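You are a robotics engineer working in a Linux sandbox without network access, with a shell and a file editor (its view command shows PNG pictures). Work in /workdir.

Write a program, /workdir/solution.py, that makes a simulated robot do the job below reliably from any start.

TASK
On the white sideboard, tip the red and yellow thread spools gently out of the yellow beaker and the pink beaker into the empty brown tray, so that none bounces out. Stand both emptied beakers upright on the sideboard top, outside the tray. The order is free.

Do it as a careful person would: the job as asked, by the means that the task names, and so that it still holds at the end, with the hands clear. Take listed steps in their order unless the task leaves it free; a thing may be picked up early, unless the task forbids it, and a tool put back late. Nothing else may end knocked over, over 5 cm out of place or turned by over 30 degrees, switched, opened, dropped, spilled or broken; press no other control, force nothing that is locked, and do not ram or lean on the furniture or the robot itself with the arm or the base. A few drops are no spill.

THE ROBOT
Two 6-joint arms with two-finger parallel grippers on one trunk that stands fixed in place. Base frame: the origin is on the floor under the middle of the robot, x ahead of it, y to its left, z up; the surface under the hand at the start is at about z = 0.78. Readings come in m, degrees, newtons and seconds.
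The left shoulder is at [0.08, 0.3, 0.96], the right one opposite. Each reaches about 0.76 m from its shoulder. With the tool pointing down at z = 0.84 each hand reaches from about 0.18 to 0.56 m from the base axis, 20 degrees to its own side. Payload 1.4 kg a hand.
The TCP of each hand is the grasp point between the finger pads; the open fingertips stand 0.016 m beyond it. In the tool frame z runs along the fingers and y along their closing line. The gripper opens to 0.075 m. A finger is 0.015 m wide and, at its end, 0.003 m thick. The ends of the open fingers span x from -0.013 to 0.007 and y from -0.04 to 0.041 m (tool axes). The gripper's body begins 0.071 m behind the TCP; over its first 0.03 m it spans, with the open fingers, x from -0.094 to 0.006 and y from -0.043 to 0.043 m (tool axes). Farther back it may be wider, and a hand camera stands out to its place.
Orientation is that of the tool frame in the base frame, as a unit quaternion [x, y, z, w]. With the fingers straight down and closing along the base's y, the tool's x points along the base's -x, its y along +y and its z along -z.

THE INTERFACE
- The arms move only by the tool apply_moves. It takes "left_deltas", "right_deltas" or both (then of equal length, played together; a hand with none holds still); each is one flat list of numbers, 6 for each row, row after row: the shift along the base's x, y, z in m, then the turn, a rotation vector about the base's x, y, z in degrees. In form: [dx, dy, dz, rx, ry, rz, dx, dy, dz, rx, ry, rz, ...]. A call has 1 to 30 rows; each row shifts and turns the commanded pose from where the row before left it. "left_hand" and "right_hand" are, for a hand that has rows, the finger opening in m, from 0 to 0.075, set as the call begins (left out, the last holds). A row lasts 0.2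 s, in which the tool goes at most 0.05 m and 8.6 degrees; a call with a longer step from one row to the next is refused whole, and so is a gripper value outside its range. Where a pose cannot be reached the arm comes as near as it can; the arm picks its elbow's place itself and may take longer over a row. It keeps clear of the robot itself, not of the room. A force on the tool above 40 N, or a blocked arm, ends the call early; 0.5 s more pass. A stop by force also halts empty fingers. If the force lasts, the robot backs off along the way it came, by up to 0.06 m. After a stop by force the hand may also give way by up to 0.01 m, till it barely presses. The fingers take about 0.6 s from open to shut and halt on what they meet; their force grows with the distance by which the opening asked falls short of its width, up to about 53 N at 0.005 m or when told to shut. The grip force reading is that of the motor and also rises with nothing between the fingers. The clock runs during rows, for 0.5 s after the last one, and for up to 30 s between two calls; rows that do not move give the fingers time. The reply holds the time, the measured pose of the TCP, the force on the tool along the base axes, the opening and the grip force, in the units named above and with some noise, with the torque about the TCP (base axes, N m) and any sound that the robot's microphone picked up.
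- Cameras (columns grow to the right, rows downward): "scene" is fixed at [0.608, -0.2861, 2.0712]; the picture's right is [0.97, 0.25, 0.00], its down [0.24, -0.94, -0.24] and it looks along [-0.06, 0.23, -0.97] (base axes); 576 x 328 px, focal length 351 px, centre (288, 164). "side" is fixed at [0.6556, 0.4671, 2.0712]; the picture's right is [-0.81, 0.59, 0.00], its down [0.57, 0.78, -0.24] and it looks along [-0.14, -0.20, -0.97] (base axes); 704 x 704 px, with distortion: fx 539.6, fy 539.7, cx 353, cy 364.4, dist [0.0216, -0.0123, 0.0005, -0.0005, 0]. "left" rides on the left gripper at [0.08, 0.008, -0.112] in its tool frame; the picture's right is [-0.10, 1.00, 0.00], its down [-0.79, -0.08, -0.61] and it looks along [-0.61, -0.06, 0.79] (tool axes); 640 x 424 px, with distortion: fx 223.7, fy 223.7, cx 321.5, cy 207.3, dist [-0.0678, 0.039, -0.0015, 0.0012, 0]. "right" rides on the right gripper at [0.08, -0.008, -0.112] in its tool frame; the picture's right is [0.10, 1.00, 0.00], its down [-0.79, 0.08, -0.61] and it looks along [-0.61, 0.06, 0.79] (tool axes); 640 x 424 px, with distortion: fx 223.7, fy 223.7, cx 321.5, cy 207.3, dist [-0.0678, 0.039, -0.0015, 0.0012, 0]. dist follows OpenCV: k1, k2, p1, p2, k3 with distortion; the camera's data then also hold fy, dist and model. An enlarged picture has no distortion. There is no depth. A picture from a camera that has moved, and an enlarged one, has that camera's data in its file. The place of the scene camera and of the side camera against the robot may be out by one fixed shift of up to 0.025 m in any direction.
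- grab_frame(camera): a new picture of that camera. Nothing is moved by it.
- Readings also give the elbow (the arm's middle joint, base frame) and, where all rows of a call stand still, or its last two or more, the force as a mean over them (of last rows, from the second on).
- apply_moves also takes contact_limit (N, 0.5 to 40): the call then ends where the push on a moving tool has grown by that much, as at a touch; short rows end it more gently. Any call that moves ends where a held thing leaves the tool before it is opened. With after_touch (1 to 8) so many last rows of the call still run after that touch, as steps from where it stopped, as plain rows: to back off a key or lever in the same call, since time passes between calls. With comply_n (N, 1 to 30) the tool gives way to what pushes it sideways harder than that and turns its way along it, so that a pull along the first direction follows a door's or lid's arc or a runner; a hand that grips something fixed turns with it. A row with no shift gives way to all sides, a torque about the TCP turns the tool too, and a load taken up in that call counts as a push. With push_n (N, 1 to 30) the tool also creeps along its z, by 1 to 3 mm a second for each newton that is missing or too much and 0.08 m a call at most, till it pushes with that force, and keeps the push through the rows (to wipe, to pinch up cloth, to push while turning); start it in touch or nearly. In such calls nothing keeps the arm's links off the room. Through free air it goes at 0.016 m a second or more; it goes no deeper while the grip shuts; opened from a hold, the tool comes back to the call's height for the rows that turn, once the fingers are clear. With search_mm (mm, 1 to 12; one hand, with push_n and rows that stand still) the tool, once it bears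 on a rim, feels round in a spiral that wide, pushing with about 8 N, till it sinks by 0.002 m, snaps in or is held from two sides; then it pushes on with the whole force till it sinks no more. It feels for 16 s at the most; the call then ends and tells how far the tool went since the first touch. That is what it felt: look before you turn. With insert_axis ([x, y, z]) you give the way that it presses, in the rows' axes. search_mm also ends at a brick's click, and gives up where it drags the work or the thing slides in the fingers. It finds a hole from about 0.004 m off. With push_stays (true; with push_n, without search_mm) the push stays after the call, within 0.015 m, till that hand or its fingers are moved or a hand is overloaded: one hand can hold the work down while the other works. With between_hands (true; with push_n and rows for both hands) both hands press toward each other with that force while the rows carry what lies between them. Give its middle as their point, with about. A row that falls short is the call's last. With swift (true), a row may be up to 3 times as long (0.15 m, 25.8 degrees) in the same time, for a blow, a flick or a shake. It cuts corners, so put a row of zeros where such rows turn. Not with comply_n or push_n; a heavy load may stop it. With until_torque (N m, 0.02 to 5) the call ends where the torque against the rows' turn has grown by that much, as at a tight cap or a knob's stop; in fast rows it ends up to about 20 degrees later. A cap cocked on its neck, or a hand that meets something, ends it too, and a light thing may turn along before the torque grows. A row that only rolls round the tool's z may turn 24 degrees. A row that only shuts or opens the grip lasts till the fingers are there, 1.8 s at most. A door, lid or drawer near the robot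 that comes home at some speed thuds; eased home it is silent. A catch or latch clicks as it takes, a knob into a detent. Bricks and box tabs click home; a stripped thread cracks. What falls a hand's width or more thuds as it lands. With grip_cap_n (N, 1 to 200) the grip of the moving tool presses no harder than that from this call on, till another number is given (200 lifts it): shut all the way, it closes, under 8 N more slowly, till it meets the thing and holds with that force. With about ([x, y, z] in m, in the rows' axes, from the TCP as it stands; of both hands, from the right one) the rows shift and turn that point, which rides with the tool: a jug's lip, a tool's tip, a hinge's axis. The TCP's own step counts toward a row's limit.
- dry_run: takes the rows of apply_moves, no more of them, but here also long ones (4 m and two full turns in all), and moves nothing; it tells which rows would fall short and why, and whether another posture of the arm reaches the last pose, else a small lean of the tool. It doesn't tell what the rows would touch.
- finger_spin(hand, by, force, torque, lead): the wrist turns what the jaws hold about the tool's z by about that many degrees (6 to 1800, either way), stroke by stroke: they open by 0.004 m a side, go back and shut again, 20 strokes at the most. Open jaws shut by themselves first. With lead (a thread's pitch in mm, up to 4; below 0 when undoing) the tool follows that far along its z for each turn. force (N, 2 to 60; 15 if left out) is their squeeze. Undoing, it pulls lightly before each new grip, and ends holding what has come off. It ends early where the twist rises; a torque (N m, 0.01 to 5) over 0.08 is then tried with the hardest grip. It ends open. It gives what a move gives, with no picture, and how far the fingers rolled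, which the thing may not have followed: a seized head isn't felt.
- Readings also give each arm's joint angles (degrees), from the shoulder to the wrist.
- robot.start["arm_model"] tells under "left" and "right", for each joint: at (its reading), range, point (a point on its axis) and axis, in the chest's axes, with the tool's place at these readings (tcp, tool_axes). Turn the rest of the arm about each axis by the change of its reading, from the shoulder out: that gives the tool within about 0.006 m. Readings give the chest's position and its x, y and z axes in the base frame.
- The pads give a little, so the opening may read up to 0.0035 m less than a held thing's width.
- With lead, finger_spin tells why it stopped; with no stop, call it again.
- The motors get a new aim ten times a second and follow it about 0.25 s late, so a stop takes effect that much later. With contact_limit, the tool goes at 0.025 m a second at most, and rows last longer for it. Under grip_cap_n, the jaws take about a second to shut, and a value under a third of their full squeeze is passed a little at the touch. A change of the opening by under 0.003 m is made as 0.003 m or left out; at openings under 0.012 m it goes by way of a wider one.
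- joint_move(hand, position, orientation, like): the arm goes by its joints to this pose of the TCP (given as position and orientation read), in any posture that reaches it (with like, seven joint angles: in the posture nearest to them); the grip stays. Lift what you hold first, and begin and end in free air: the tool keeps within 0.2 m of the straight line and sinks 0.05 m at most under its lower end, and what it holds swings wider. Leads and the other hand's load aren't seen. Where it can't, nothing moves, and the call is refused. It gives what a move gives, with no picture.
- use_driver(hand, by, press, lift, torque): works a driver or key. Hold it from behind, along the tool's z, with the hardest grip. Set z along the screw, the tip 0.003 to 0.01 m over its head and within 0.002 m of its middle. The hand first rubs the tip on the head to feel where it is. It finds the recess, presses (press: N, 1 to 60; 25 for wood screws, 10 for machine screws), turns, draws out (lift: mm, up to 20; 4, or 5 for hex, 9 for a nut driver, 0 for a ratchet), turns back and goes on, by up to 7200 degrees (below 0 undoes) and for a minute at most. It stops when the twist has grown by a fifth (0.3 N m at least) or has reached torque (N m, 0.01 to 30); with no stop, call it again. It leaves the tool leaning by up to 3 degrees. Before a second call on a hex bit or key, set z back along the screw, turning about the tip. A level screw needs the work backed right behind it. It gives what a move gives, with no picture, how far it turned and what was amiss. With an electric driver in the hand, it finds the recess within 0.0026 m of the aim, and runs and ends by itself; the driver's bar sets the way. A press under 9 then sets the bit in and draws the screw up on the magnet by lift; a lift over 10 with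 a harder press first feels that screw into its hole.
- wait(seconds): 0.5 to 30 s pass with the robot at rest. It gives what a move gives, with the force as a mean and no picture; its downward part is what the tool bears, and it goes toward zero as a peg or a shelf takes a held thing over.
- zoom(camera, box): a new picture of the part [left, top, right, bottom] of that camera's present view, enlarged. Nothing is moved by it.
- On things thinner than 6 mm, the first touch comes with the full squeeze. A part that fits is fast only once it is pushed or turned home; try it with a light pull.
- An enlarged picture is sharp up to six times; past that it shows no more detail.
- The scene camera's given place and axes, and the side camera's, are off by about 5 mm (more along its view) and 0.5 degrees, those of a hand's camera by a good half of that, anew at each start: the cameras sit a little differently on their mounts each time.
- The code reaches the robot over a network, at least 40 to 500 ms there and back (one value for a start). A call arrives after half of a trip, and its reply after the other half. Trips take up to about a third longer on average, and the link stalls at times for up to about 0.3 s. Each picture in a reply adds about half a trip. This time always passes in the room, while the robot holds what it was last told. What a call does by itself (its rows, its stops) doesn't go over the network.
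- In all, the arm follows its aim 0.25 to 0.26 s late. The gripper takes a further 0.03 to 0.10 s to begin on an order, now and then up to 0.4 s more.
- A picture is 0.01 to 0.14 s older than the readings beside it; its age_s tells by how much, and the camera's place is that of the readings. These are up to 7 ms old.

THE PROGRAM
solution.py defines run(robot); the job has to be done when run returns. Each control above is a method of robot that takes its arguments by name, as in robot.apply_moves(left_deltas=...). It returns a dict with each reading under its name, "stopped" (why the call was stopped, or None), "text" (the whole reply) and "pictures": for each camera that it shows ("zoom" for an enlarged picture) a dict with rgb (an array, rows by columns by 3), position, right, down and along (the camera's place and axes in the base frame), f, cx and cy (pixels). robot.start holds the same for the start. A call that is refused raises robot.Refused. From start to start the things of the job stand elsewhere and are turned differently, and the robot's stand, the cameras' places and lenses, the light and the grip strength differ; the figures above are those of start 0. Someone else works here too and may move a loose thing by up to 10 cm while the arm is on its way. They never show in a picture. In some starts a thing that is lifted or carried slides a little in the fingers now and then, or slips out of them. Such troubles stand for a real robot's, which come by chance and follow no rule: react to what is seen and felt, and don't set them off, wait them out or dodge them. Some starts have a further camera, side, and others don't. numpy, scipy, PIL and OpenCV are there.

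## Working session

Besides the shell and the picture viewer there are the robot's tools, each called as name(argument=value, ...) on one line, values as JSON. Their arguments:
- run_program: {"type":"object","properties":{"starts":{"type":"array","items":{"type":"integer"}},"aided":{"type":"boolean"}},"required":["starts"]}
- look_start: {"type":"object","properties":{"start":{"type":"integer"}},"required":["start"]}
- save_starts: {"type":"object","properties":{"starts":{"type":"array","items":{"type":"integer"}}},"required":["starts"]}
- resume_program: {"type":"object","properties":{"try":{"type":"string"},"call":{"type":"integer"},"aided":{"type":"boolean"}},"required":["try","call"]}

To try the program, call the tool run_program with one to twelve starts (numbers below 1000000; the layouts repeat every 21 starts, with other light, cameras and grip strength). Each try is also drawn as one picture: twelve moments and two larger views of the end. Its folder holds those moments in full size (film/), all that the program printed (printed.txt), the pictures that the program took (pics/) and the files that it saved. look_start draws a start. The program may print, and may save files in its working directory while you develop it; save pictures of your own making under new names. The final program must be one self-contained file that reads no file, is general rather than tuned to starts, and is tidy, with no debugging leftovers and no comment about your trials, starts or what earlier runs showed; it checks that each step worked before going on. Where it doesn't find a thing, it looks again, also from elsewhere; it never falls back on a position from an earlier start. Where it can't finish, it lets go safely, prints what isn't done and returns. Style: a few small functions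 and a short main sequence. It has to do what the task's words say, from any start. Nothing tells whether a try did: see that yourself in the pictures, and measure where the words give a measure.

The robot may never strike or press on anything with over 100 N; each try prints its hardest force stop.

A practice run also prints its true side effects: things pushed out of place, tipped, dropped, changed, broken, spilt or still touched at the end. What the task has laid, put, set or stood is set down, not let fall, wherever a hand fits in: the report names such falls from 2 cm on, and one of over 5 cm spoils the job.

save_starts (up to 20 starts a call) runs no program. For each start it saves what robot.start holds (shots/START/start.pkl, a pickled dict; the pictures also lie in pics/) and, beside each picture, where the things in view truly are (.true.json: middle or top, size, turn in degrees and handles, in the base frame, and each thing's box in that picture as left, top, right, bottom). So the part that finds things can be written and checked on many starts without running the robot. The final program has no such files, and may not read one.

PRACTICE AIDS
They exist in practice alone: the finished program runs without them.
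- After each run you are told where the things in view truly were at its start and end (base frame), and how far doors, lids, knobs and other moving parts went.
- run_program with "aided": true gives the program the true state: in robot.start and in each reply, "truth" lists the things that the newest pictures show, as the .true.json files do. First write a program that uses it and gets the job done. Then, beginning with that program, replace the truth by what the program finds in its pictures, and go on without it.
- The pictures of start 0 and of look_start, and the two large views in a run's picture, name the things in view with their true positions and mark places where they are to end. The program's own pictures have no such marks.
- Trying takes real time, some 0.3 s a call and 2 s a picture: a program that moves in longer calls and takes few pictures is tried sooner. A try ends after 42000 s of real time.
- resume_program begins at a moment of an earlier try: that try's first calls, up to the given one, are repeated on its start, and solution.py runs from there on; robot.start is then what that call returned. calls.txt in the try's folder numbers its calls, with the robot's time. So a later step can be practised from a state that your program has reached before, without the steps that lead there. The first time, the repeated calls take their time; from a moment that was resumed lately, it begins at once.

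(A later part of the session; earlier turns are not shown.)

```bash
cd /workdir/dev && cat p4_job.py
```

```text
# The layout

class Layout:
    """Where the things are. The hands may see them a little shifted, as the cameras' places are not exact."""

    def __init__(self, robot, arms):
        self.robot, self.arms = robot, arms
        self.poses, self.homes = {}, {}
        self.filled = self.changed = self.first_looks = None

    def fixed_views(self):
        area = np.vstack([level(TOP)[WORK_AREA], level(TOP + BEAKER_HEIGHT)[WORK_AREA]])
        for camera in ("scene", "side"):
            if camera in self.robot.start["pictures"]:
                yield View(self.robot, camera, area)

    def all_views(self):
        yield from self.fixed_views()
        for arm in self.arms:
            for y in (0.0, arm.base[1]):
                arm.travel(arm.lookout(0.53, y), TOP + 0.12)
                yield arm.look()
            arm.park()

    def tray_in(self, view):
        """The tray's pose, or None, and the closest view of it that this camera gives."""
        tray = find(view, TRAY, WORK_AREA)
        if tray is None or view.camera in ("left", "right"):
            return tray, view
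        near = View(self.robot, view.camera, placed(tray, TRAY.shape * [1.2, 1.3, 2]))
        closer = best_fit(near, TRAY, [tray], (0.01, 0.01, *view.doubt, 3))
        return tray if closer is None else closer, near

    def note_tray(self, view, tray):
        """Keeps the tray's pose and the part of its floor that something covers."""
        opening = view.mask(placed(tray, slab(TRAY_SIZE - TRAY_WALL, 0, 0.01) + UP * TRAY_HEIGHT / 2))
        bare = view.likeness(TRAY.colour) * opening
        low, high = (view.at(bare, level(tray[2, 3] + height)) < 0.5 for height in (-0.012, 0.004))
        floor = footprint(placed(tray, slab(TRAY_SIZE - 0.03, 0, 0.01)))
        self.poses[TRAY] = resting(TRAY, *tray[:2, 3], turn("Z", heading_of(tray[:3, 0])))
        self.filled = ndimage.binary_opening(low & high & floor, np.ones((4, 4)))

    def check_tray(self):
        """Finds the tray anew, without moving an arm, and says whether it has been moved."""
        view = next(self.fixed_views())
        tray, near = self.tray_in(view)
        moved = tray is not None and not same_place(tray, self.poses[TRAY])
        if moved:
            self.poses = {thing: pose for thing, pose in self.poses.items() if not self.in_tray(thing)}
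            self.note_tray(near, tray)
        return moved

    def note_changes(self, view):
        """Keeps where the sideboard has changed since the first look: a spilled spool can only be there."""
        looks = view.at(view.tones, level(TOP + SPOOL_RADIUS))
        self.first_looks = looks if self.first_looks is None else self.first_looks
        change = ndimage.uniform_filter(norm(looks - self.first_looks, axis=-1), 3)
        self.changed = WORK_AREA & (distance_from(change > 2.5) < 0.02)

    def note_things(self, view):
        """Adds what a view shows of the things that have not been found yet."""
        tray, near = self.tray_in(view)
        if tray is not None and TRAY not in self.poses:
            self.note_tray(near, tray)
        if TRAY not in self.poses:
            return
        tray = self.poses[TRAY] if tray is None else tray
        offset, inside = shift(*(self.poses[TRAY] - tray)[:2, 3]), footprint(placed(tray, TRAY.shape))
        searches = [(beaker, beaker, *where, TOP) for beaker in BEAKERS
                    for where in ((view, WORK_AREA & ~inside), (near, inside))]
        searches += [(spool, spool, *where, TOP) for spool in SPOOLS
                     for where in ((near, inside), (view, self.changed & ~inside))]
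        searches += [(spool, SPOOL_END, near, inside, TOP + THREAD_LENGTH) for spool in SPOOLS]
        for thing, sign, shown, region, floor in searches:
            if thing not in self.poses:
                known = [shown.mask(placed(inv(offset) @ pose, other.swollen(0.008)))
                         for other, pose in self.poses.items() if other is not TRAY]
                pose = find(shown, sign, region, np.any(known, axis=0), floor)
                if pose is not None:
                    self.poses[thing] = shift(z=(TOP - floor) / 2) @ offset @ pose

    def survey(self, spools_out):
        """Finds everything anew, from one viewpoint after another till nothing is missing."""
        for arm in self.arms:
            arm.park()
        self.poses = {}
        for view in self.all_views():
            if view.camera == "scene":
                self.note_changes(view)
            self.note_things(view)
            if all(thing in self.poses for thing in (TRAY, *BEAKERS)) and self.spools_seen() >= spools_out:
                break
        for arm in self.arms:
            arm.park()
        for beaker in BEAKERS:
            if self.standing(beaker) or (beaker in self.poses and beaker not in self.homes):
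                self.homes[beaker] = self.poses[beaker][:2, 3]

    def spools_seen(self):
        return sum(spool in self.poses for spool in SPOOLS)

    def in_tray(self, thing):
        return thing in self.poses and self.tray_depth()[cells(self.poses[thing][:3, 3])] > 0

    def standing(self, beaker):
        return beaker in self.poses and upright(self.poses[beaker]) and not self.in_tray(beaker)

    def tray_depth(self):
        """How far each cell lies within the tray's outline."""
        local = placed(inv(self.poses[TRAY]), level(TOP))[..., :2]
        return (TRAY_SIZE / 2 - np.abs(local)).min(-1)

    def heights(self, without, margin=0.0):
        """The height of what stands on each cell or within a margin of it, leaving one thing out."""
        depth, filled = self.tray_depth(), self.filled
        if without in self.poses:
            filled = filled & (distance_from(footprint(placed(self.poses[without], without.shape))) > 0.015)
        heights = TOP + np.select([depth < 0, depth < TRAY_WALL, filled], [0, TRAY_HEIGHT, 0.03], TRAY_FLOOR)
        for thing, pose in self.poses.items():
            if thing not in (TRAY, without):
                points = placed(pose, thing.swollen(0.004))
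                heights = np.maximum(heights, footprint(points) * (points[:, 2].max() + TRAY_FLOOR))
        size = 2 * round(margin / CELL) + 1
        return cv2.dilate(heights, cv2.getStructuringElement(cv2.MORPH_ELLIPSE, (size, size)))

    def free_spot(self, beaker, room):
        """The place near a beaker's own that best leaves this much room round its middle."""
        away = GRID - self.homes[beaker]
        shortfall = np.maximum(room - distance_from(self.heights(beaker) > TOP), 0)
        cost = norm(away, axis=-1) + 3 * shortfall + (away[..., 0] < -0.01)
        return GRID.reshape(-1, 2)[cost.argmin()]


def same_place(tray, other):
    return any(close(tray, other @ turn("Z", half), 0.012, 3) for half in (0, 180))


# Taking and putting

def hand_costs(arm, layout, thing, hands):
    """How poor each pose of the hand is for taking or leaving a thing; infinite where it can't be used."""
    ways = hands[..., None, :, :] @ shift(z=[0, -0.045, -0.09])
    slack = arm.slack(ways).min(-1)
    tight = [clearance(ways, HAND, layout.heights(thing, margin)).min(-1) < 0.003 for margin in (0.004, 0.016, 0.032)]
    costs = (np.abs(arm.angles(hands)[..., 4]) / 60 + 4 * np.abs(hands[..., 2, 1])
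             + np.maximum(15 - slack, 0) / 10 + 0.7 * tight[1] + 0.35 * tight[2])
    return np.where((slack < 2) | tight[0], np.inf, costs)


def cheapest(costs, what):
    if not np.isfinite(costs.min()):
        raise Trouble(f"there is no way to {what}")
    return np.unravel_index(costs.argmin(), costs.shape)


def spun(pose):
    """A round thing's pose, turned all the way about its own axis in steps."""
    return pose @ turn("Z", np.arange(0, 360, 10))


def examine(arm, layout, thing):
    """Looks at a thing from close by; gives its pose as the hand sees it."""
    expected = layout.poses[thing][:3, 3]
    arm.travel(arm.lookout(*expected[:2]), TOP + 0.12)
    seen = find(arm.look(), thing, norm(GRID - expected[:2], axis=-1) < 0.09)
    if seen is None or norm(seen[:2, 3] - expected[:2]) > 0.06:
        raise Trouble(f"the {thing.name} is no longer where it was")
    return seen


def grip_costs(arm, layout, thing, seen, grips):
    there = resting(thing, *layout.poses[thing][:2, 3], shift(*-seen[:3, 3]) @ seen,
                    TOP + TRAY_FLOOR * layout.in_tray(thing))
    return hand_costs(arm, layout, thing, spun(there)[:, None] @ grips)


class Load:
    """A thing in the hand, at the pose held in the tool frame.

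    The offsets lead from the layout to the hand's view: one where the thing was taken, one over the tray.
    """

    def __init__(self, arm, thing, held, offset):
        self.arm, self.thing, self.held, self.offset, self.tray_offset = arm, thing, held, offset, np.eye(4)

    def check(self):
        """Sees how the thing sits in the fingers now."""
        view = self.arm.look()
        slides, pivots = combinations([0, -0.018, 0.018], [0, -15, 15])
        guesses = self.arm.pose @ turn("Y", pivots) @ self.held @ shift(z=slides)
        seen = best_fit(view, self.thing, guesses, (0.01, 0.01, 0.01, 8, 8, 8))
        if seen is not None:
            self.held = inv(self.arm.pose) @ seen
        elif not self.arm.holding():
            raise Trouble(f"the {self.thing.name} has slipped out of the hand")

    def points(self):
        """The hand's points and the thing's, in the tool frame."""
        first, last = np.split(self.thing.shape[::2], 2)
        return np.vstack([HAND, placed(self.held, np.vstack(np.linspace(first, last, 4)))])

    def carry(self, layout, goal):
        self.arm.travel(goal, layout.heights(self.thing, 0.035) + 0.025, self.points())


def take(arm, layout, thing, seen, grips):
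    """Closes in on a thing by sight, grips it and lifts it."""
    spin, choice = cheapest(grip_costs(arm, layout, thing, seen, grips), f"grip the {thing.name}")
    seen, grip = spun(seen)[spin], grips[choice]
    arm.travel(seen @ grip @ shift(z=-0.09))
    for back, tolerance in ((0.055, 0.04), (0.0, 0.015), (0.0, 0.015)):
        guesses = shift(*combinations([0, -0.012, 0.012], [0, -0.012, 0.012])) @ seen
        last, seen = seen, best_fit(arm.look(), thing, guesses, (0.01, 0.01, 0.01, 4, 4, 4 if upright(seen) else 10))
        if seen is None or not close(seen, last, tolerance, 25):
            raise Trouble(f"the {thing.name} has moved as the hand came near")
        arm.glide([seen @ grip @ shift(z=-back)] * (2 if back else 1))
    arm.grip()
    if arm.width < 0.015:
        raise Trouble(f"the fingers missed the {thing.name}")
    load = Load(arm, thing, inv(arm.pose) @ seen, shift(*(seen - layout.poses[thing])[:3, 3]))
    arm.follow([shift(z=0.08) @ arm.command], step=0.012)
    load.check()
    return load


def put(layout, load, targets, costs=0.0):
    """Sets the load down in the best of the target poses and lets go."""
    arm = load.arm

    def hand_above(height):
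        hands = targets @ inv(load.held)
        scraping = np.maximum(TOP + 0.016 - placed(hands, CAMERA)[..., 2].min(-1), 0)
        total = hand_costs(arm, layout, load.thing, hands) + costs + 100 * scraping
        return shift(z=height) @ load.offset @ hands[cheapest(total, f"set the {load.thing.name} down")]

    load.carry(layout, hand_above(0.07))
    load.check()
    arm.glide([hand_above(0.04), hand_above(0.012)])
    arm.lower(0.03)
    arm.release()


def stand(layout, load):
    """Stands a beaker up at its own place; if it has slid in the fingers, it may have to land leaning a little."""
    layout.check_tray()
    spot = layout.free_spot(load.thing, RIM_RADIUS + 0.04)
    headings, leans = combinations(np.arange(0, 360, 10), np.arange(-12, 21, 4))
    put(layout, load, resting(load.thing, *spot, turn("ZY", headings, leans)), np.abs(leans) / 10)


# Pouring

# The beaker's tilt at each stage of a pour, and how likely the spool is to slide out there.
TILTS = np.array([80, 88, 97, 104, 110, 116, 122, 128, 134, 141])
EXITS = np.array([0, 0, 0.05, 0.1, 0.2, 0.3, 0.2, 0.08, 0.05, 0.02])


def lane_costs(layout, beaker, lips, headings):
    """How short of bare tray floor a spool would be that leaves the lip at each place in each direction."""
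    depth, heights = layout.tray_depth(), layout.heights(beaker)
    gaps = distance_from((heights > TOP + 0.01) & (depth > TRAY_WALL))
    ways = turn("Z", headings)[:, :2, 0]
    lane = cells(lips[:, None, None] + ways[:, None] * np.array([0, 0.02, 0.04, 0.06])[:, None])
    return np.maximum(0.035 - gaps[lane].min(-1), 0) + np.maximum(0.045 - depth[lane].min(-1), 0)


def plan_pour(layout, load, near):
    """The hand's poses for the stages that it reaches, tipping where the lip comes lowest over bare floor."""
    arm = load.arm
    headings, rolls = combinations(np.arange(0, 360, 10), np.arange(-40, 41, 10))
    about_lip = (turn("Z", headings)[:, None] @ turn("Y", TILTS) @ shift(-RIM_RADIUS, 0, -BEAKER_HEIGHT / 2)
                 @ turn("Z", rolls)[:, None] @ inv(load.held))
    lips = GRID[::3, ::3][layout.tray_depth()[::3, ::3] > 0.03]
    slack = arm.slack(load.tray_offset @ shift(*lips.T, TOP + 0.05)[:, None] @ about_lip[:, 6])
    costs = np.where(slack > 0, 1.5 * lane_costs(layout, load.thing, lips, headings) + 1e-4 * np.abs(rolls), np.inf)
    place, way = np.unravel_index(np.argsort(costs, axis=None)[:4000], costs.shape)
    hands = shift(*lips[place].T, TOP)[:, None] @ about_lip[way]
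    heights = np.maximum(layout.heights(load.thing, 0.012), (TOP + TRAY_HEIGHT) * (layout.tray_depth() < 0))
    lifts = 0.01 - np.minimum(clearance(hands, load.points(), heights),
                              clearance(hands, HAND, np.maximum(heights, TOP + TRAY_FLOOR + 2 * SPOOL_RADIUS)))
    lifts[:, 0] = 0.028 - clearance(hands[:, 0], load.points(), layout.heights(load.thing, 0.035).clip(TOP + TRAY_HEIGHT))
    lifts[:, 1] = np.maximum(lifts[:, 1], (lifts[:, 0] + lifts[:, 2]) / 2)
    hands = load.tray_offset @ shift(z=lifts) @ hands
    slack = np.minimum.accumulate(arm.slack(hands), axis=1)
    journey = np.nan_to_num(np.abs(arm.angles(hands[:, 0]) - arm.angles(near)).max(-1))
    costs = (costs[place, way] + np.where(slack > 1, lifts, 0.25) @ EXITS
             + 0.001 * np.maximum(8 - slack[:, 7], 0) + 1.5e-4 * journey)
    best = cheapest(np.where(slack[:, 7] > 1, costs, np.inf), f"tip the {load.thing.name} over the tray")
    return hands[best][slack[best] > 1]


def overview(arm, hand):
    """A pose within reach, well above the start of a pour."""
    pulls, tilts = combinations([0, 0.03, 0.06], [0, 15, 30])
    poses = shift(*np.outer(unit(arm.base - hand[:3, 3])[:2], pulls), 0.08) @ hand @ turn("Y", -tilts)
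    return poses[np.argmax(arm.slack(poses) > 2)]


def sight_tray(arm, layout, beaker):
    """Looks at the tray with the empty hand, from above the place of the pour.

    Gives the pour's first pose, and the offset that leads from the layout to the hand's view in that posture.
    """
    load, expected = Load(arm, beaker, inv(SIDE_GRIP), np.eye(4)), layout.poses[TRAY]
    start = plan_pour(layout, load, arm.lookout(*layout.poses[beaker][:2, 3]))[0]
    for _ in range(3):
        arm.travel(overview(arm, start), TOP + 0.12)
        view = arm.look()
        hidden = np.any([view.mask(placed(arm.pose, part)) for part in GRIPPER_PARTS], axis=0)
        seen = best_fit(view, TRAY, [expected], (0.02, 0.02, 0.01, 3, 3, 3), 0.6, hidden, arm.pose[:3, 3])
        if seen is None or not close(seen, expected, 0.065, 12):
            raise Trouble("the tray is no longer where it was")
        load.tray_offset = seen @ inv(expected)
        last, start = start, plan_pour(layout, load, start)[0]
        if close(start, last, 0.06, 25):
            break
    return start, load.tray_offset


def pour(layout, load, start):
    """Tips the beaker slowly, with its lip low over the tray's floor, and rights it again."""
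    arm = load.arm
    hands = plan_pour(layout, load, start)
    for _ in range(3):
        load.carry(layout, hands[0])
        load.check()
        hands = plan_pour(layout, load, arm.command)
        if close(hands[0], arm.command, 0.05, 25):
            break
    if layout.check_tray():
        raise Trouble("the tray has been moved")
    arm.glide(hands[:3])
    for stage in range(3, len(hands)):
        arm.glide([hands[stage]], step=0.006, spin_step=1.0)
        if arm.pose[2, 3] > hands[stage][2, 3] + 0.007:
            hands[stage:] = shift(z=0.02) @ hands[stage:]
    arm.follow([*shift(z=0.03) @ hands[:1:-2], hands[0]], step=0.012, spin_step=4.0)


# The steps of the job

def empty(arm, layout, beaker):
    """Tips a beaker out over the tray and stands it back; says whether it was tipped."""
    start, tray_offset = sight_tray(arm, layout, beaker)
    seen = examine(arm, layout, beaker)
    if not upright(seen):
        return raise_fallen(arm, layout, beaker, seen)
    load = take(arm, layout, beaker, seen, SIDE_GRIP[None])
    lifted, load.tray_offset = arm.command, tray_offset
    try:
        pour(layout, load, start)
    finally:
        if arm.holding():
            load.carry(layout, lifted)
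            stand(layout, load)
    return True


def raise_fallen(arm, layout, beaker, seen=None):
    """Stands a beaker up, or first lays it down again so that the hand can."""
    seen = examine(arm, layout, beaker) if seen is None else seen
    if grip_costs(arm, layout, beaker, seen, SIDE_GRIP[None]).min() < 3:
        return stand(layout, take(arm, layout, beaker, seen, SIDE_GRIP[None]))
    load = take(arm, layout, beaker, seen, TOP_GRIPS)
    targets = resting(beaker, *layout.free_spot(beaker, 0.09), turn("ZY", np.arange(0, 360, 15), LYING))
    put(layout, load, targets, hand_costs(arm, layout, beaker, targets @ SIDE_GRIP))


def gather(arm, layout, spool):
    """Lays a spool that has fallen out of a beaker into the tray."""
    seen = examine(arm, layout, spool)
    load = take(arm, layout, spool, seen, SPOOL_GRIPS)
    layout.check_tray()
    room = distance_from((layout.heights(spool) > TOP + 0.01) | (layout.tray_depth() < 0))[::3, ::3]
    rests = turn("ZY", np.arange(0, 360, 20), 90 * (abs(seen[2, 2]) < 0.7) + 180 * (seen[2, 2] < -0.7))
    x, y = GRID[::3, ::3][room > 0.025].T[..., None]
    put(layout, load, resting(spool, x, y, rests, TOP + TRAY_FLOOR), -20 * room[room > 0.025][:, None])


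def let_go(arm):
    """After trouble: sets down what the hand still holds, and takes the hand clear."""
    for move in (lambda: arm.holding() and arm.lower(0.2), arm.release, arm.park):
        try:
            if not arm.parked():
                move()
        except Trouble as trouble:
            print(trouble)


def next_step(layout, tries, pours):
    """The most pressing step that is still worth a try, or None. While a spool is missing, beakers are tipped again."""
    if TRAY not in layout.poses:
        return None
    steps = [(raise_fallen, beaker) for beaker in BEAKERS if beaker in layout.poses and not layout.standing(beaker)]
    steps += [(gather, spool) for spool in SPOOLS if spool in layout.poses and not layout.in_tray(spool)]
    turns = {beaker: pours[beaker] + 1.5 * (spool in layout.poses) for beaker, spool in zip(BEAKERS, SPOOLS)}
    steps += [(empty, beaker) for beaker in sorted(turns, key=turns.get)
              if layout.standing(beaker) and pours[beaker] < (3 if layout.spools_seen() < len(SPOOLS) else 1)]
    return next((step for step in steps if tries[step] < 6), None)


def report(layout):
    undone = [f"the {TRAY.name} was not found"] if TRAY not in layout.poses else (
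        [f"the {spool.name} was not seen in the tray" for spool in SPOOLS if not layout.in_tray(spool)]
        + [f"the {beaker.name} was not seen standing beside it" for beaker in BEAKERS if not layout.standing(beaker)])
    print("Not done: " + "; ".join(undone) if undone else "Done: both spools are in the tray, both beakers stand.")


def run(robot):
    arms = [Arm(robot, side) for side in ("left", "right")]
    layout, tries, pours = Layout(robot, arms), Counter(), Counter()
    for _ in range(MOST_STEPS):
        try:
            layout.survey(spools_out=len(pours))
            if (chosen := next_step(layout, tries, pours)) is None:
                break
            tries[chosen] += 1
            step, thing = chosen
            if step(min(arms, key=lambda arm: norm(layout.poses[thing][:3, 3] - arm.base)), layout, thing):
                pours[thing] += 1
        except Trouble as trouble:
            print(trouble)
            for arm in arms:
                let_go(arm)
    report(layout)
```

```bash
cd /workdir/dev && cat tail.py ed.py brief.py show.py off.py plan.py; ls ../runs | tail -40
```

```text
# ---- development log (not part of the final program)
import pickle as _pk, time as _time, traceback as _tb, sys as _sys
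_LOG, _TXT, _ST = [], [], {}
def _say(*a): _TXT.append(' '.join(str(x) for x in a))
def _r(v, k=1000): return (np.asarray(v) * k).round().astype(int).tolist()
def _things(r):
    t = r.get('truth'); return t['things'] if isinstance(t, dict) else t
class _Robot:
    def __init__(s, r): s.r, s.start, s.n = r, r.start, 0
    def zoom(s, **k):
        r = s.r.zoom(**k); s.n += 1
        _LOG.append(dict(cam=k['camera'], pic=r['pictures']['zoom'], truth=_things(r), tag=_sys._getframe(2).f_code.co_name + '/' + _sys._getframe(3).f_code.co_name, fits=[], call=s.n))
        r['pictures']['zoom']['id'] = len(_LOG) - 1
        return r
    def apply_moves(s, **k):
        r = s.r.apply_moves(**k); s.n += 1
        if r['stopped']: _say('  STOP call', s.n, r['stopped'])
        _ST['reply'] = r
        hands = [r[x + '_position'] for x in ('left', 'right')]; th = [t for t in _things(r) or [] if 'centre' in t and 'spool' not in t['name']]
        now = {(t['name'], t['centre'][1] > 0.03 and 'beaker' in t['name']): t['centre'] for t in th}
        for key, c in now.items():
            free = 'beaker' not in key[0] or min(norm(np.subtract(c, p)) for p in hands) > 0.05
            if free and key in _ST.setdefault('seen', {}) and norm(np.subtract(c, _ST['seen'][key])) > 0.0025: _say('  MOVED call', s.n, key[0], _r(np.subtract(c, _ST['seen'][key])))
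            if free: _ST['seen'][key] = c
            else: _ST['seen'] = {k: v for k, v in _ST.get('seen', {}).items() if 'beaker' not in k[0]}
        return r
_fit0, _best0 = fit, best_fit
def fit(*a):
    r = _fit0(*a); v, l, _, th = a[:4]
    _ST['sc'].append(r[1] + (mouth_agreement(v, l, th, r[0]) if th in BEAKERS else flange_agreement(v, l, r[0]) if th in SPOOLS else 0)); return r
def best_fit(view, thing, *a, **k):
    _ST['sc'] = []; p = _best0(view, thing, *a, **k); e = _LOG[view.picture['id']]; sc = max(_ST['sc'], default=0)
    e['fits'].append((thing.name, p, sc)); out = ''
    if p is not None:
        out = f"{_r(p[:3, 3])} tilt {np.degrees(np.arccos(np.clip(p[2, 2], -1, 1))):.0f}"
        ts = [t for t in e['truth'] or [] if thing.name.replace('spool end', 'a spool').split()[1] in t['name']]
        if ts:
            t = min(ts, key=lambda t: norm(p[:3, 3] - t['centre'])); out += f" err {_r(p[:3, 3] - t['centre'])} true tilt {t['tilt']}"
    if p is not None or sc > 0.45 or 'spool' not in thing.name: _say(f"  #{view.picture['id']} c{e['call']} {e['cam']} {e['tag']} {thing.name} {sc:.2f}", out)
    return p
def _wrap(name):
    f = globals()[name]
    def g(*a, **k):
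        _say(name, *[x.name for x in a if isinstance(x, Thing)], 'c', _ST['robot'].n)
        try: return f(*a, **k)
        except Trouble as e: _say('  TROUBLE in', name, e); raise
    globals()[name] = g
for _n in ('empty', 'sight_tray', 'raise_fallen', 'gather', 'take', 'pour', 'put', 'let_go'): _wrap(_n)
_plan0, _lower0, _glide0, _check0 = plan_pour, Arm.lower, Arm.glide, Load.check
def plan_pour(layout, load, near):
    h = _plan0(layout, load, near); b = inv(load.tray_offset) @ h @ load.held
    low = placed(b, load.thing.shape[32:])[..., 2].min(-1) - TOP; _ST['plan'] = (h, inv(layout.poses[TRAY]) @ b)
    _say('  plan at', _r(b[5, :2, 3]), 'head', round(heading_of(b[5, :3, 2])), 'lip', _r(low[3:]), 'slack', round(load.arm.slack(h).min())); return h
def _lower(s, d):
    z, c = s.pose[2, 3], s.command[2, 3]; _lower0(s, d); r = _ST['reply']
    _say('  lowered', _r(z - s.pose[2, 3]), 'force', r[s.side + '_force'], 'w', s.width)
def _glide(s, poses, **k):
    out = []
    for p in poses:
        _glide0(s, [p], **k); out.append(','.join(map(str, _r((s.pose - p)[:3, 3]))))
        th = _things(_ST['reply'])
        if k and th:
            h, rel = _ST['plan']; i = np.abs(h[:, :3, :3] - p[:3, :3]).sum((1, 2)).argmin()
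            b = min([t for t in th if 'beaker' in t['name']], key=lambda t: norm(p[:3, 3] - t['centre'])); tr = [t for t in th if 'tray' in t['name']]
            sp = sorted([t for t in th if 'spool' in t['name']], key=lambda t: norm(np.subtract(b['centre'], t['centre'])))
            if tr: want = min([(shift(*tr[0]['centre']) @ turn('Z', tr[0]['yaw'] + a) @ rel[i])[:3, 3] for a in (0, 180)], key=lambda w: norm(w - b['centre']))
            return _say('  tip', TILTS[i], 'true', b['tilt'], 'lag', out[0], 'off', _r(b['centre'] - want) if tr else '', 'spool', (_r(norm(np.subtract(b['centre'], sp[0]['centre']))), sp[0]['tilt']) if sp else '', 'f', _ST['reply'][s.side + '_force'])
    _say('  glide', *out)
def _check(s):
    _check0(s); d = SIDE_GRIP @ s.held
    _say('  held', _r(d[:3, 3]), _r(np.degrees(np.arcsin(np.clip(d[:2, 2], -1, 1))), 1), 'w', s.arm.width)
Arm.lower, Arm.glide, Load.check = _lower, _glide, _check
_run0 = run
def run(robot):
    _ST['robot'] = _Robot(robot)
    try: _run0(_ST['robot'])
    except Exception: _say(_tb.format_exc()); print('CRASH', _TXT[-1][-300:])
    open('log.txt', 'w').write('\n'.join(_TXT) + '\n'); _pk.dump(_LOG, open('log.pkl', 'wb'))
def sub(f,*pairs):
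    s=open('/workdir/dev/'+f).read()
    for a,b in pairs:
        assert a in s,(f,a); s=s.replace(a,b)
    open('/workdir/dev/'+f,'w').write(s)
import sys,re,glob,os
for d in sorted(glob.glob(f'/workdir/runs/{sys.argv[1]}_start*'),key=lambda d:int(d.split('start')[1])):
    t=open(d+'/log.txt').read(); steps=re.findall(r'^(empty|raise_fallen|gather) (\w+)',t,re.M)
    low=re.findall(r'lowered (-?\d+)',t); hv=len(re.findall(r'look/all_views brown',t))
    tr=[m[0] for m in re.findall(r'look/sight_tray brown tray (\S+) (?:.*err (\[.*\]))?',t)]
    ps=[]
    for p in re.split(r'^pour c',t,flags=re.M)[1:]:
        p=re.split(r'^(?:put|empty|let_go)',p,flags=re.M)[0]; lips=re.findall(r'lip (\[.*?\])',p)
        tips=re.findall(r'tip (\d+) true (\d+) lag \S+,(-?\d+) off (\[.*\])? spool (?:\((\d+), (\d+)\))?',p)
        if not tips: ps.append(f'lip{eval(lips[-1])[2]}' if lips else '-'); continue
        k=next((i for i,x in enumerate(tips) if not x[4] or int(x[4])>48),None); j=-1 if k is None else k
        ps.append(f"{'STUCK' if k is None else 'out'}{tips[j][1]}@{eval(lips[-1])[j]} off{tips[2][3].replace(' ','')} lag{max(int(x[2]) for x in tips)}")
    ck=re.findall(r'fixed_views/check_tray brown tray (\S+)',t)
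    print(os.path.basename(d)[9:],' '.join(a[0]+b[0].upper() for a,b in steps),'|',' ; '.join(ps),'| low',','.join(low),'tray',','.join(tr),'ck',min(ck,default=''),f'hand{hv}' if hv else '')
    for l in t.splitlines():
        if re.search('MOVED|Traceback|Error|left the tool',l) and 'sticky' not in l or re.search('TROUBLE in (empty|raise|gather)',l): print('    ',l.strip()[:110])
import sys
from off import *
# usage: show.py run ids... [w=..] : pictures of a run with the fitted outlines
run=sys.argv[1]; L=log(run); ids=[int(a) for a in sys.argv[2:] if a.isdigit()]; W=[int(a[2:]) for a in sys.argv if a.startswith('w=')] or [400]
TH={t.name:t for t in [TRAY,*BEAKERS,*SPOOLS,SPOOL_END]}; ims=[]
for i in ids:
    e=L[i]; v=V(e); im=bright(e['pic']['rgb']).copy()
    for n,p,sc in e['fits']:
        if p is not None: paint(im,v,TH[n],p)
    cv2.putText(im,str(i),(5,25),0,0.8,(255,0,0),2); ims.append(im)
tile(ims,min(len(ims),1600//W[0]),'t.png',W=W[0])
from common import *
import time
for f in ('p1_base.py','p2_see.py'): exec(open('/workdir/dev/'+f).read())
class Fake:
    def __init__(s,pic,cam): s.pic=pic; s.start={'pictures':{cam:pic}}
    def zoom(s,**k): return {'pictures':{'zoom':s.pic}}
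def V(e): return View(Fake(e['pic'],e['cam']),e['cam'])
SC=[]
_fit=fit
def fit(*a):
    r=_fit(*a); v,l,_,th=a[:4]
    SC.append((r[0],r[1]+(mouth_agreement(v,l,th,r[0]) if th in BEAKERS else flange_agreement(v,l,r[0]) if th in SPOOLS else 0))); return r
def paint(im,v,thing,pose,col=(0,255,0)):
    for u in v.pixels(outline(v,placed(pose,thing.shape),100 if thing.size>.02 else 24)[0]):
        if np.abs(u).max()<5000: cv2.circle(im,tuple(u.round().astype(int).tolist()),1,col,-1)
S=(0,2,3,7,9,11,14,15,18,19)
# offline planning on the true layouts
import sys
from common import *
import time
src=''.join(open('/workdir/dev/'+f).read() for f in ('p1_base.py','p2_see.py','p3_arm.py','p4_job.py'))
for a in sys.argv[1:]:
    if '=>' in a: x,y=a.split('=>'); assert x in src; src=src.replace(x,y)
exec(src)
class R0: pass
def true_layout(s):
    r=R0(); r.start=start(s); arms=[Arm(r,x) for x in ('left','right')]; lay=Layout(r,arms); T=truth(s)
    t=[t for t in T if 'tray' in t['name']][0]; lay.poses[TRAY]=resting(TRAY,*t['centre'][:2],turn('Z',t['yaw']))
    lay.filled=np.zeros(WORK_AREA.shape,bool)
    for t in T:
        if 'beaker' in t['name']:
            b=BEAKERS[0 if t['centre'][1]>0 else 1]; lay.poses[b]=shift(*t['centre']); lay.homes[b]=np.array(t['centre'][:2])
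        if 'notes' in t['name']: lay.filled|=footprint(placed(shift(*t['centre'])@turn('Z',t['yaw']),slab(np.array(t['size'][:2]),0,0.002)))
    return arms,lay
if __name__=='__main__':
    allc=[]
    for s in range(21):
        arms,lay=true_layout(s); out=[]
        for arm,b in zip(arms,BEAKERS):
            if b not in lay.poses: out.append('missing'); continue
            c=grip_costs(arm,lay,b,lay.poses[b],SIDE_GRIP[None]); i=cheapest(c,'')[0]
            arm.command=shift(z=.08)@spun(lay.poses[b])[i]@SIDE_GRIP
            load=Load(arm,b,inv(SIDE_GRIP),np.eye(4)); h=plan_pour(lay,load,arm.lookout(*lay.poses[b][:2,3])); bb=h@load.held
            low=placed(bb,b.shape[32:])[...,2].min(-1)-TOP; allc.append(low[4:7].mean())
            out.append(f"h{heading_of(bb[5,:3,2]):4.0f} lip{(low[3:]*1000).round().astype(int)} sl{arm.slack(h).min():.0f} ln{lane_costs(lay,b,placed(bb[5],np.array([[0,0,.0425]]))[:,:2]-bb[5,:2,2]*0.017,heading_of(bb[5:6,:3,2]))[0,0]*1000:.0f}")
            lay.poses[SPOOLS[0]]=resting(SPOOLS[0],*(bb[6,:2,3]+bb[6,:2,2]*0.08),turn('Y',90))
        if '-q' not in sys.argv: print(s,*out,sep=' | ')
    print('mean lip',np.mean(allc).round(4),'max',np.max(allc).round(4))
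003_start0
004_start1
005_start1
006_start0
006_start11
006_start14
006_start15
006_start18
006_start19
006_start2
006_start3
006_start7
006_start9
007_start0
008_start0
008_start11
008_start3
008_start7
009_start1
009_start10
009_start12
009_start2
009_start4
009_start5
009_start6
009_start8
010_start10
010_start13
010_start16
010_start17
010_start2
010_start20
010_start5
010_start6
011_start20
012_start20
013_start20
```

```bash
cd /workdir/runs && head -60 010_start20/log.txt; echo; head -40 010_start20/calls.txt | cut -c1-200; cat 013_start20/printed.txt | head -60 | cut -c1-600
```

```text
  #0 c3 scene fixed_views/all_views brown tray 0.72 [495, -84, 800] tilt 0 err [-9, -24, 0] true tilt 0
  #1 c4 scene tray_in/note_things brown tray 0.55 [495, -79, 804] tilt 0 err [-9, -19, 4] true tilt 0
  #0 c3 scene fixed_views/all_views pink beaker 1.14 [512, 236, 823] tilt 0 err [-8, -14, 0] true tilt 0
  #0 c3 scene fixed_views/all_views yellow beaker 1.13 [510, -280, 822] tilt 0 err [-10, -30, -1] true tilt 0
empty pink beaker c 4
sight_tray pink beaker c 4
  plan at [377, -162] head 50 lip [40, 38, 41, 52, 62, 72, 83] slack 11
  #2 c7 left look/sight_tray brown tray 0.58 
  TROUBLE in sight_tray the tray is no longer where it was
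  TROUBLE in empty the tray is no longer where it was
let_go c 7
let_go c 9
  #3 c10 scene fixed_views/all_views brown tray 0.73 [496, -84, 800] tilt 0 err [-8, -24, 0] true tilt 0
  #4 c11 scene tray_in/note_things brown tray 0.59 [495, -79, 805] tilt 0 err [-9, -19, 5] true tilt 0
  #3 c10 scene fixed_views/all_views pink beaker 1.13 [512, 237, 824] tilt 0 err [-8, -13, 1] true tilt 0
  #3 c10 scene fixed_views/all_views yellow beaker 1.14 [510, -279, 823] tilt 0 err [-10, -29, 0] true tilt 0
empty pink beaker c 11
sight_tray pink beaker c 11
  plan at [472, -84] head -150 lip [30, 40, 50, 61, 71, 81, 92] slack 10
  #5 c14 left look/sight_tray brown tray 0.97 [508, -69, 805] tilt 1 err [4, -9, 5] true tilt 0
  plan at [472, -96] head -150 lip [30, 40, 50, 61, 71, 81, 92] slack 2
  #6 c16 left look/examine pink beaker 1.06 [519, 251, 828] tilt 1 err [-1, 1, 5] true tilt 0
take pink beaker c 16
  #7 c18 left look/take pink beaker 0.79 [518, 251, 826] tilt 1 err [-2, 1, 3] true tilt 0
  glide -6,-13,-44 -2,-4,-33
  #8 c21 left look/take pink beaker 0.73 [519, 251, 826] tilt 2 err [-1, 1, 3] true tilt 0
  glide 1,-1,-27
  #9 c23 left look/take pink beaker 0.26 
  TROUBLE in take the pink beaker has moved as the hand came near
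  TROUBLE in empty the pink beaker has moved as the hand came near
let_go c 23
let_go c 25
  #10 c26 scene fixed_views/all_views brown tray 0.73 [496, -84, 800] tilt 0 err [-8, -24, 0] true tilt 0
  #11 c27 scene tray_in/note_things brown tray 0.58 [495, -79, 804] tilt 0 err [-9, -19, 4] true tilt 0
  #10 c26 scene fixed_views/all_views pink beaker 1.13 [512, 236, 823] tilt 0 err [-8, -14, 0] true tilt 0
  #10 c26 scene fixed_views/all_views yellow beaker 1.14 [510, -280, 822] tilt 0 err [-10, -30, -1] true tilt 0
empty pink beaker c 27
sight_tray pink beaker c 27
  plan at [377, -162] head 50 lip [40, 38, 41, 52, 62, 72, 83] slack 11
  #12 c30 left look/sight_tray brown tray 0.51 
  TROUBLE in sight_tray the tray is no longer where it was
  TROUBLE in empty the tray is no longer where it was
let_go c 30
let_go c 32
  #13 c33 scene fixed_views/all_views brown tray 0.74 [496, -83, 801] tilt 0 err [-8, -23, 1] true tilt 0
  #14 c34 scene tray_in/note_things brown tray 0.56 [495, -79, 805] tilt 0 err [-9, -19, 5] true tilt 0
  #13 c33 scene fixed_views/all_views pink beaker 1.13 [512, 237, 824] tilt 0 err [-8, -13, 1] true tilt 0
  #13 c33 scene fixed_views/all_views yellow beaker 1.14 [510, -280, 822] tilt 0 err [-10, -30, -1] true tilt 0
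empty pink beaker c 34
sight_tray pink beaker c 34
  plan at [472, -84] head -150 lip [30, 40, 50, 61, 71, 81, 92] slack 10
  #15 c37 left look/sight_tray brown tray 0.96 [508, -68, 806] tilt 1 err [4, -8, 6] true tilt 0
  plan at [472, -96] head -150 lip [30, 40, 50, 61, 71, 81, 92] slack 2
  #16 c39 left look/examine pink beaker 1.04 [520, 250, 828] tilt 1 err [0, 0, 5] true tilt 0
take pink beaker c 39
  #17 c41 left look/take pink beaker 0.77 [518, 251, 827] tilt 2 err [-2, 1, 4] true tilt 0
  glide -5,-13,-43 -2,-4,-32
  #18 c44 left look/take pink beaker 0.74 [519, 251, 826] tilt 2 err [-1, 1, 3] true tilt 0
  glide 3,0,-24
  #19 c46 left look/take pink beaker 0.29 

1 4.8 s apply_moves
2 9.7 s apply_moves
3 9.8 s zoom
4 10.2 s zoom
5 19.2 s apply_moves
6 22.0 s apply_moves
7 22.1 s zoom
8 23.5 s apply_moves
9 28.7 s apply_moves
10 28.8 s zoom
11 29.2 s zoom
12 38.5 s apply_moves
13 44.2 s apply_moves
14 44.3 s zoom
15 50.8 s apply_moves
16 50.9 s zoom
17 56.0 s apply_moves
18 56.1 s zoom
19 58.0 s apply_moves
20 59.4 s apply_moves
21 59.5 s zoom
22 61.7 s apply_moves
23 61.8 s zoom
24 63.9 s apply_moves
25 68.9 s apply_moves
26 69.0 s zoom
27 69.4 s zoom
28 78.6 s apply_moves
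29 81.4 s apply_moves
30 81.5 s zoom
31 83.7 s apply_moves
32 88.9 s apply_moves
33 89.0 s zoom
34 89.4 s zoom
35 98.6 s apply_moves
36 104.5 s apply_moves
37 104.6 s zoom
38 110.9 s apply_moves
39 111.0 s zoom
40 116.0 s apply_moves
CALL 6 [] None
slack [11.] lag [-1, 0, -5] [0. 1. 0.] [ -0. -65.  65.  91.   0.   0.]
CALL 20 ['left hand out of reach, approached as far as the arm can: row 3 (row 3: joint 4 at its end (1 is at the shoulder); short by 0.007 m and 0.0 degrees)'] None
slack [-90.  11.] lag [67, 0, 3] [-0. -0. -0.] [ -0. -47.  35. 102.   0.   0.]
CALL 8 ['left hand out of reach, approached as far as the arm can: row 1 (row 1: joint 4 at its end (1 is at the shoulder); short by 0.021 m and 0.0 degrees)'] None
slack [-90.] lag [-70, 0, 1] [-0. -1. -0.] [ -0. -47.  34. 101.   0.   0.]
CALL 3 ['left hand out of reach, approached as far as the arm can: row 1 (row 1: joint 4 at its end (1 is at the shoulder); short by 0.017 m and 0.0 degrees)'] None
slack [-90.] lag [-88, 0, 1] [-0. -1. -0.] [ -0. -46.  33. 102.   0.   0.]
CALL 3 ['left hand out of reach, approached as far as the arm can: row 1 (row 1: joint 4 at its end (1 is at the shoulder); short by 0.019 m and 0.0 degrees)'] None
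slack [-90.] lag [-107, 0, 0] [-0. -1. -0.] [ -0. -46.  33. 102.   0.   0.]
CALL 4 ['left hand out of reach, approached as far as the arm can: row 1 (row 1: joint 4 at its end (1 is at the shoulder); short by 0.016 m and 0.0 degrees)'] None
slack [-90.] lag [-145, 0, -1] [-0. -1. -0.] [ -0. -46.  33. 101.   0.   0.]
CALL 11 [] None
slack [11.] lag [-141, -1, -4] [-0. -1. -0.] [ -1. -98. 102.  84.   0.   0.]
CALL 25 ['left hand out of reach, approached as far as the arm can: row 23 (row 23: joint 6 at its end (1 is at the shoulder); short by 0.001 m and 6.0 degrees)'] None
slack [-12.] lag [-141, -3, -3] [-1.  0.  6.] [ -12. -112.  113.   90.   -0.  117.]
CALL 25 [] None
slack [11.] lag [-146, -1, -5] [-0. -0.  6.] [  0. -99. 103.  85.   0.  -5.]
```

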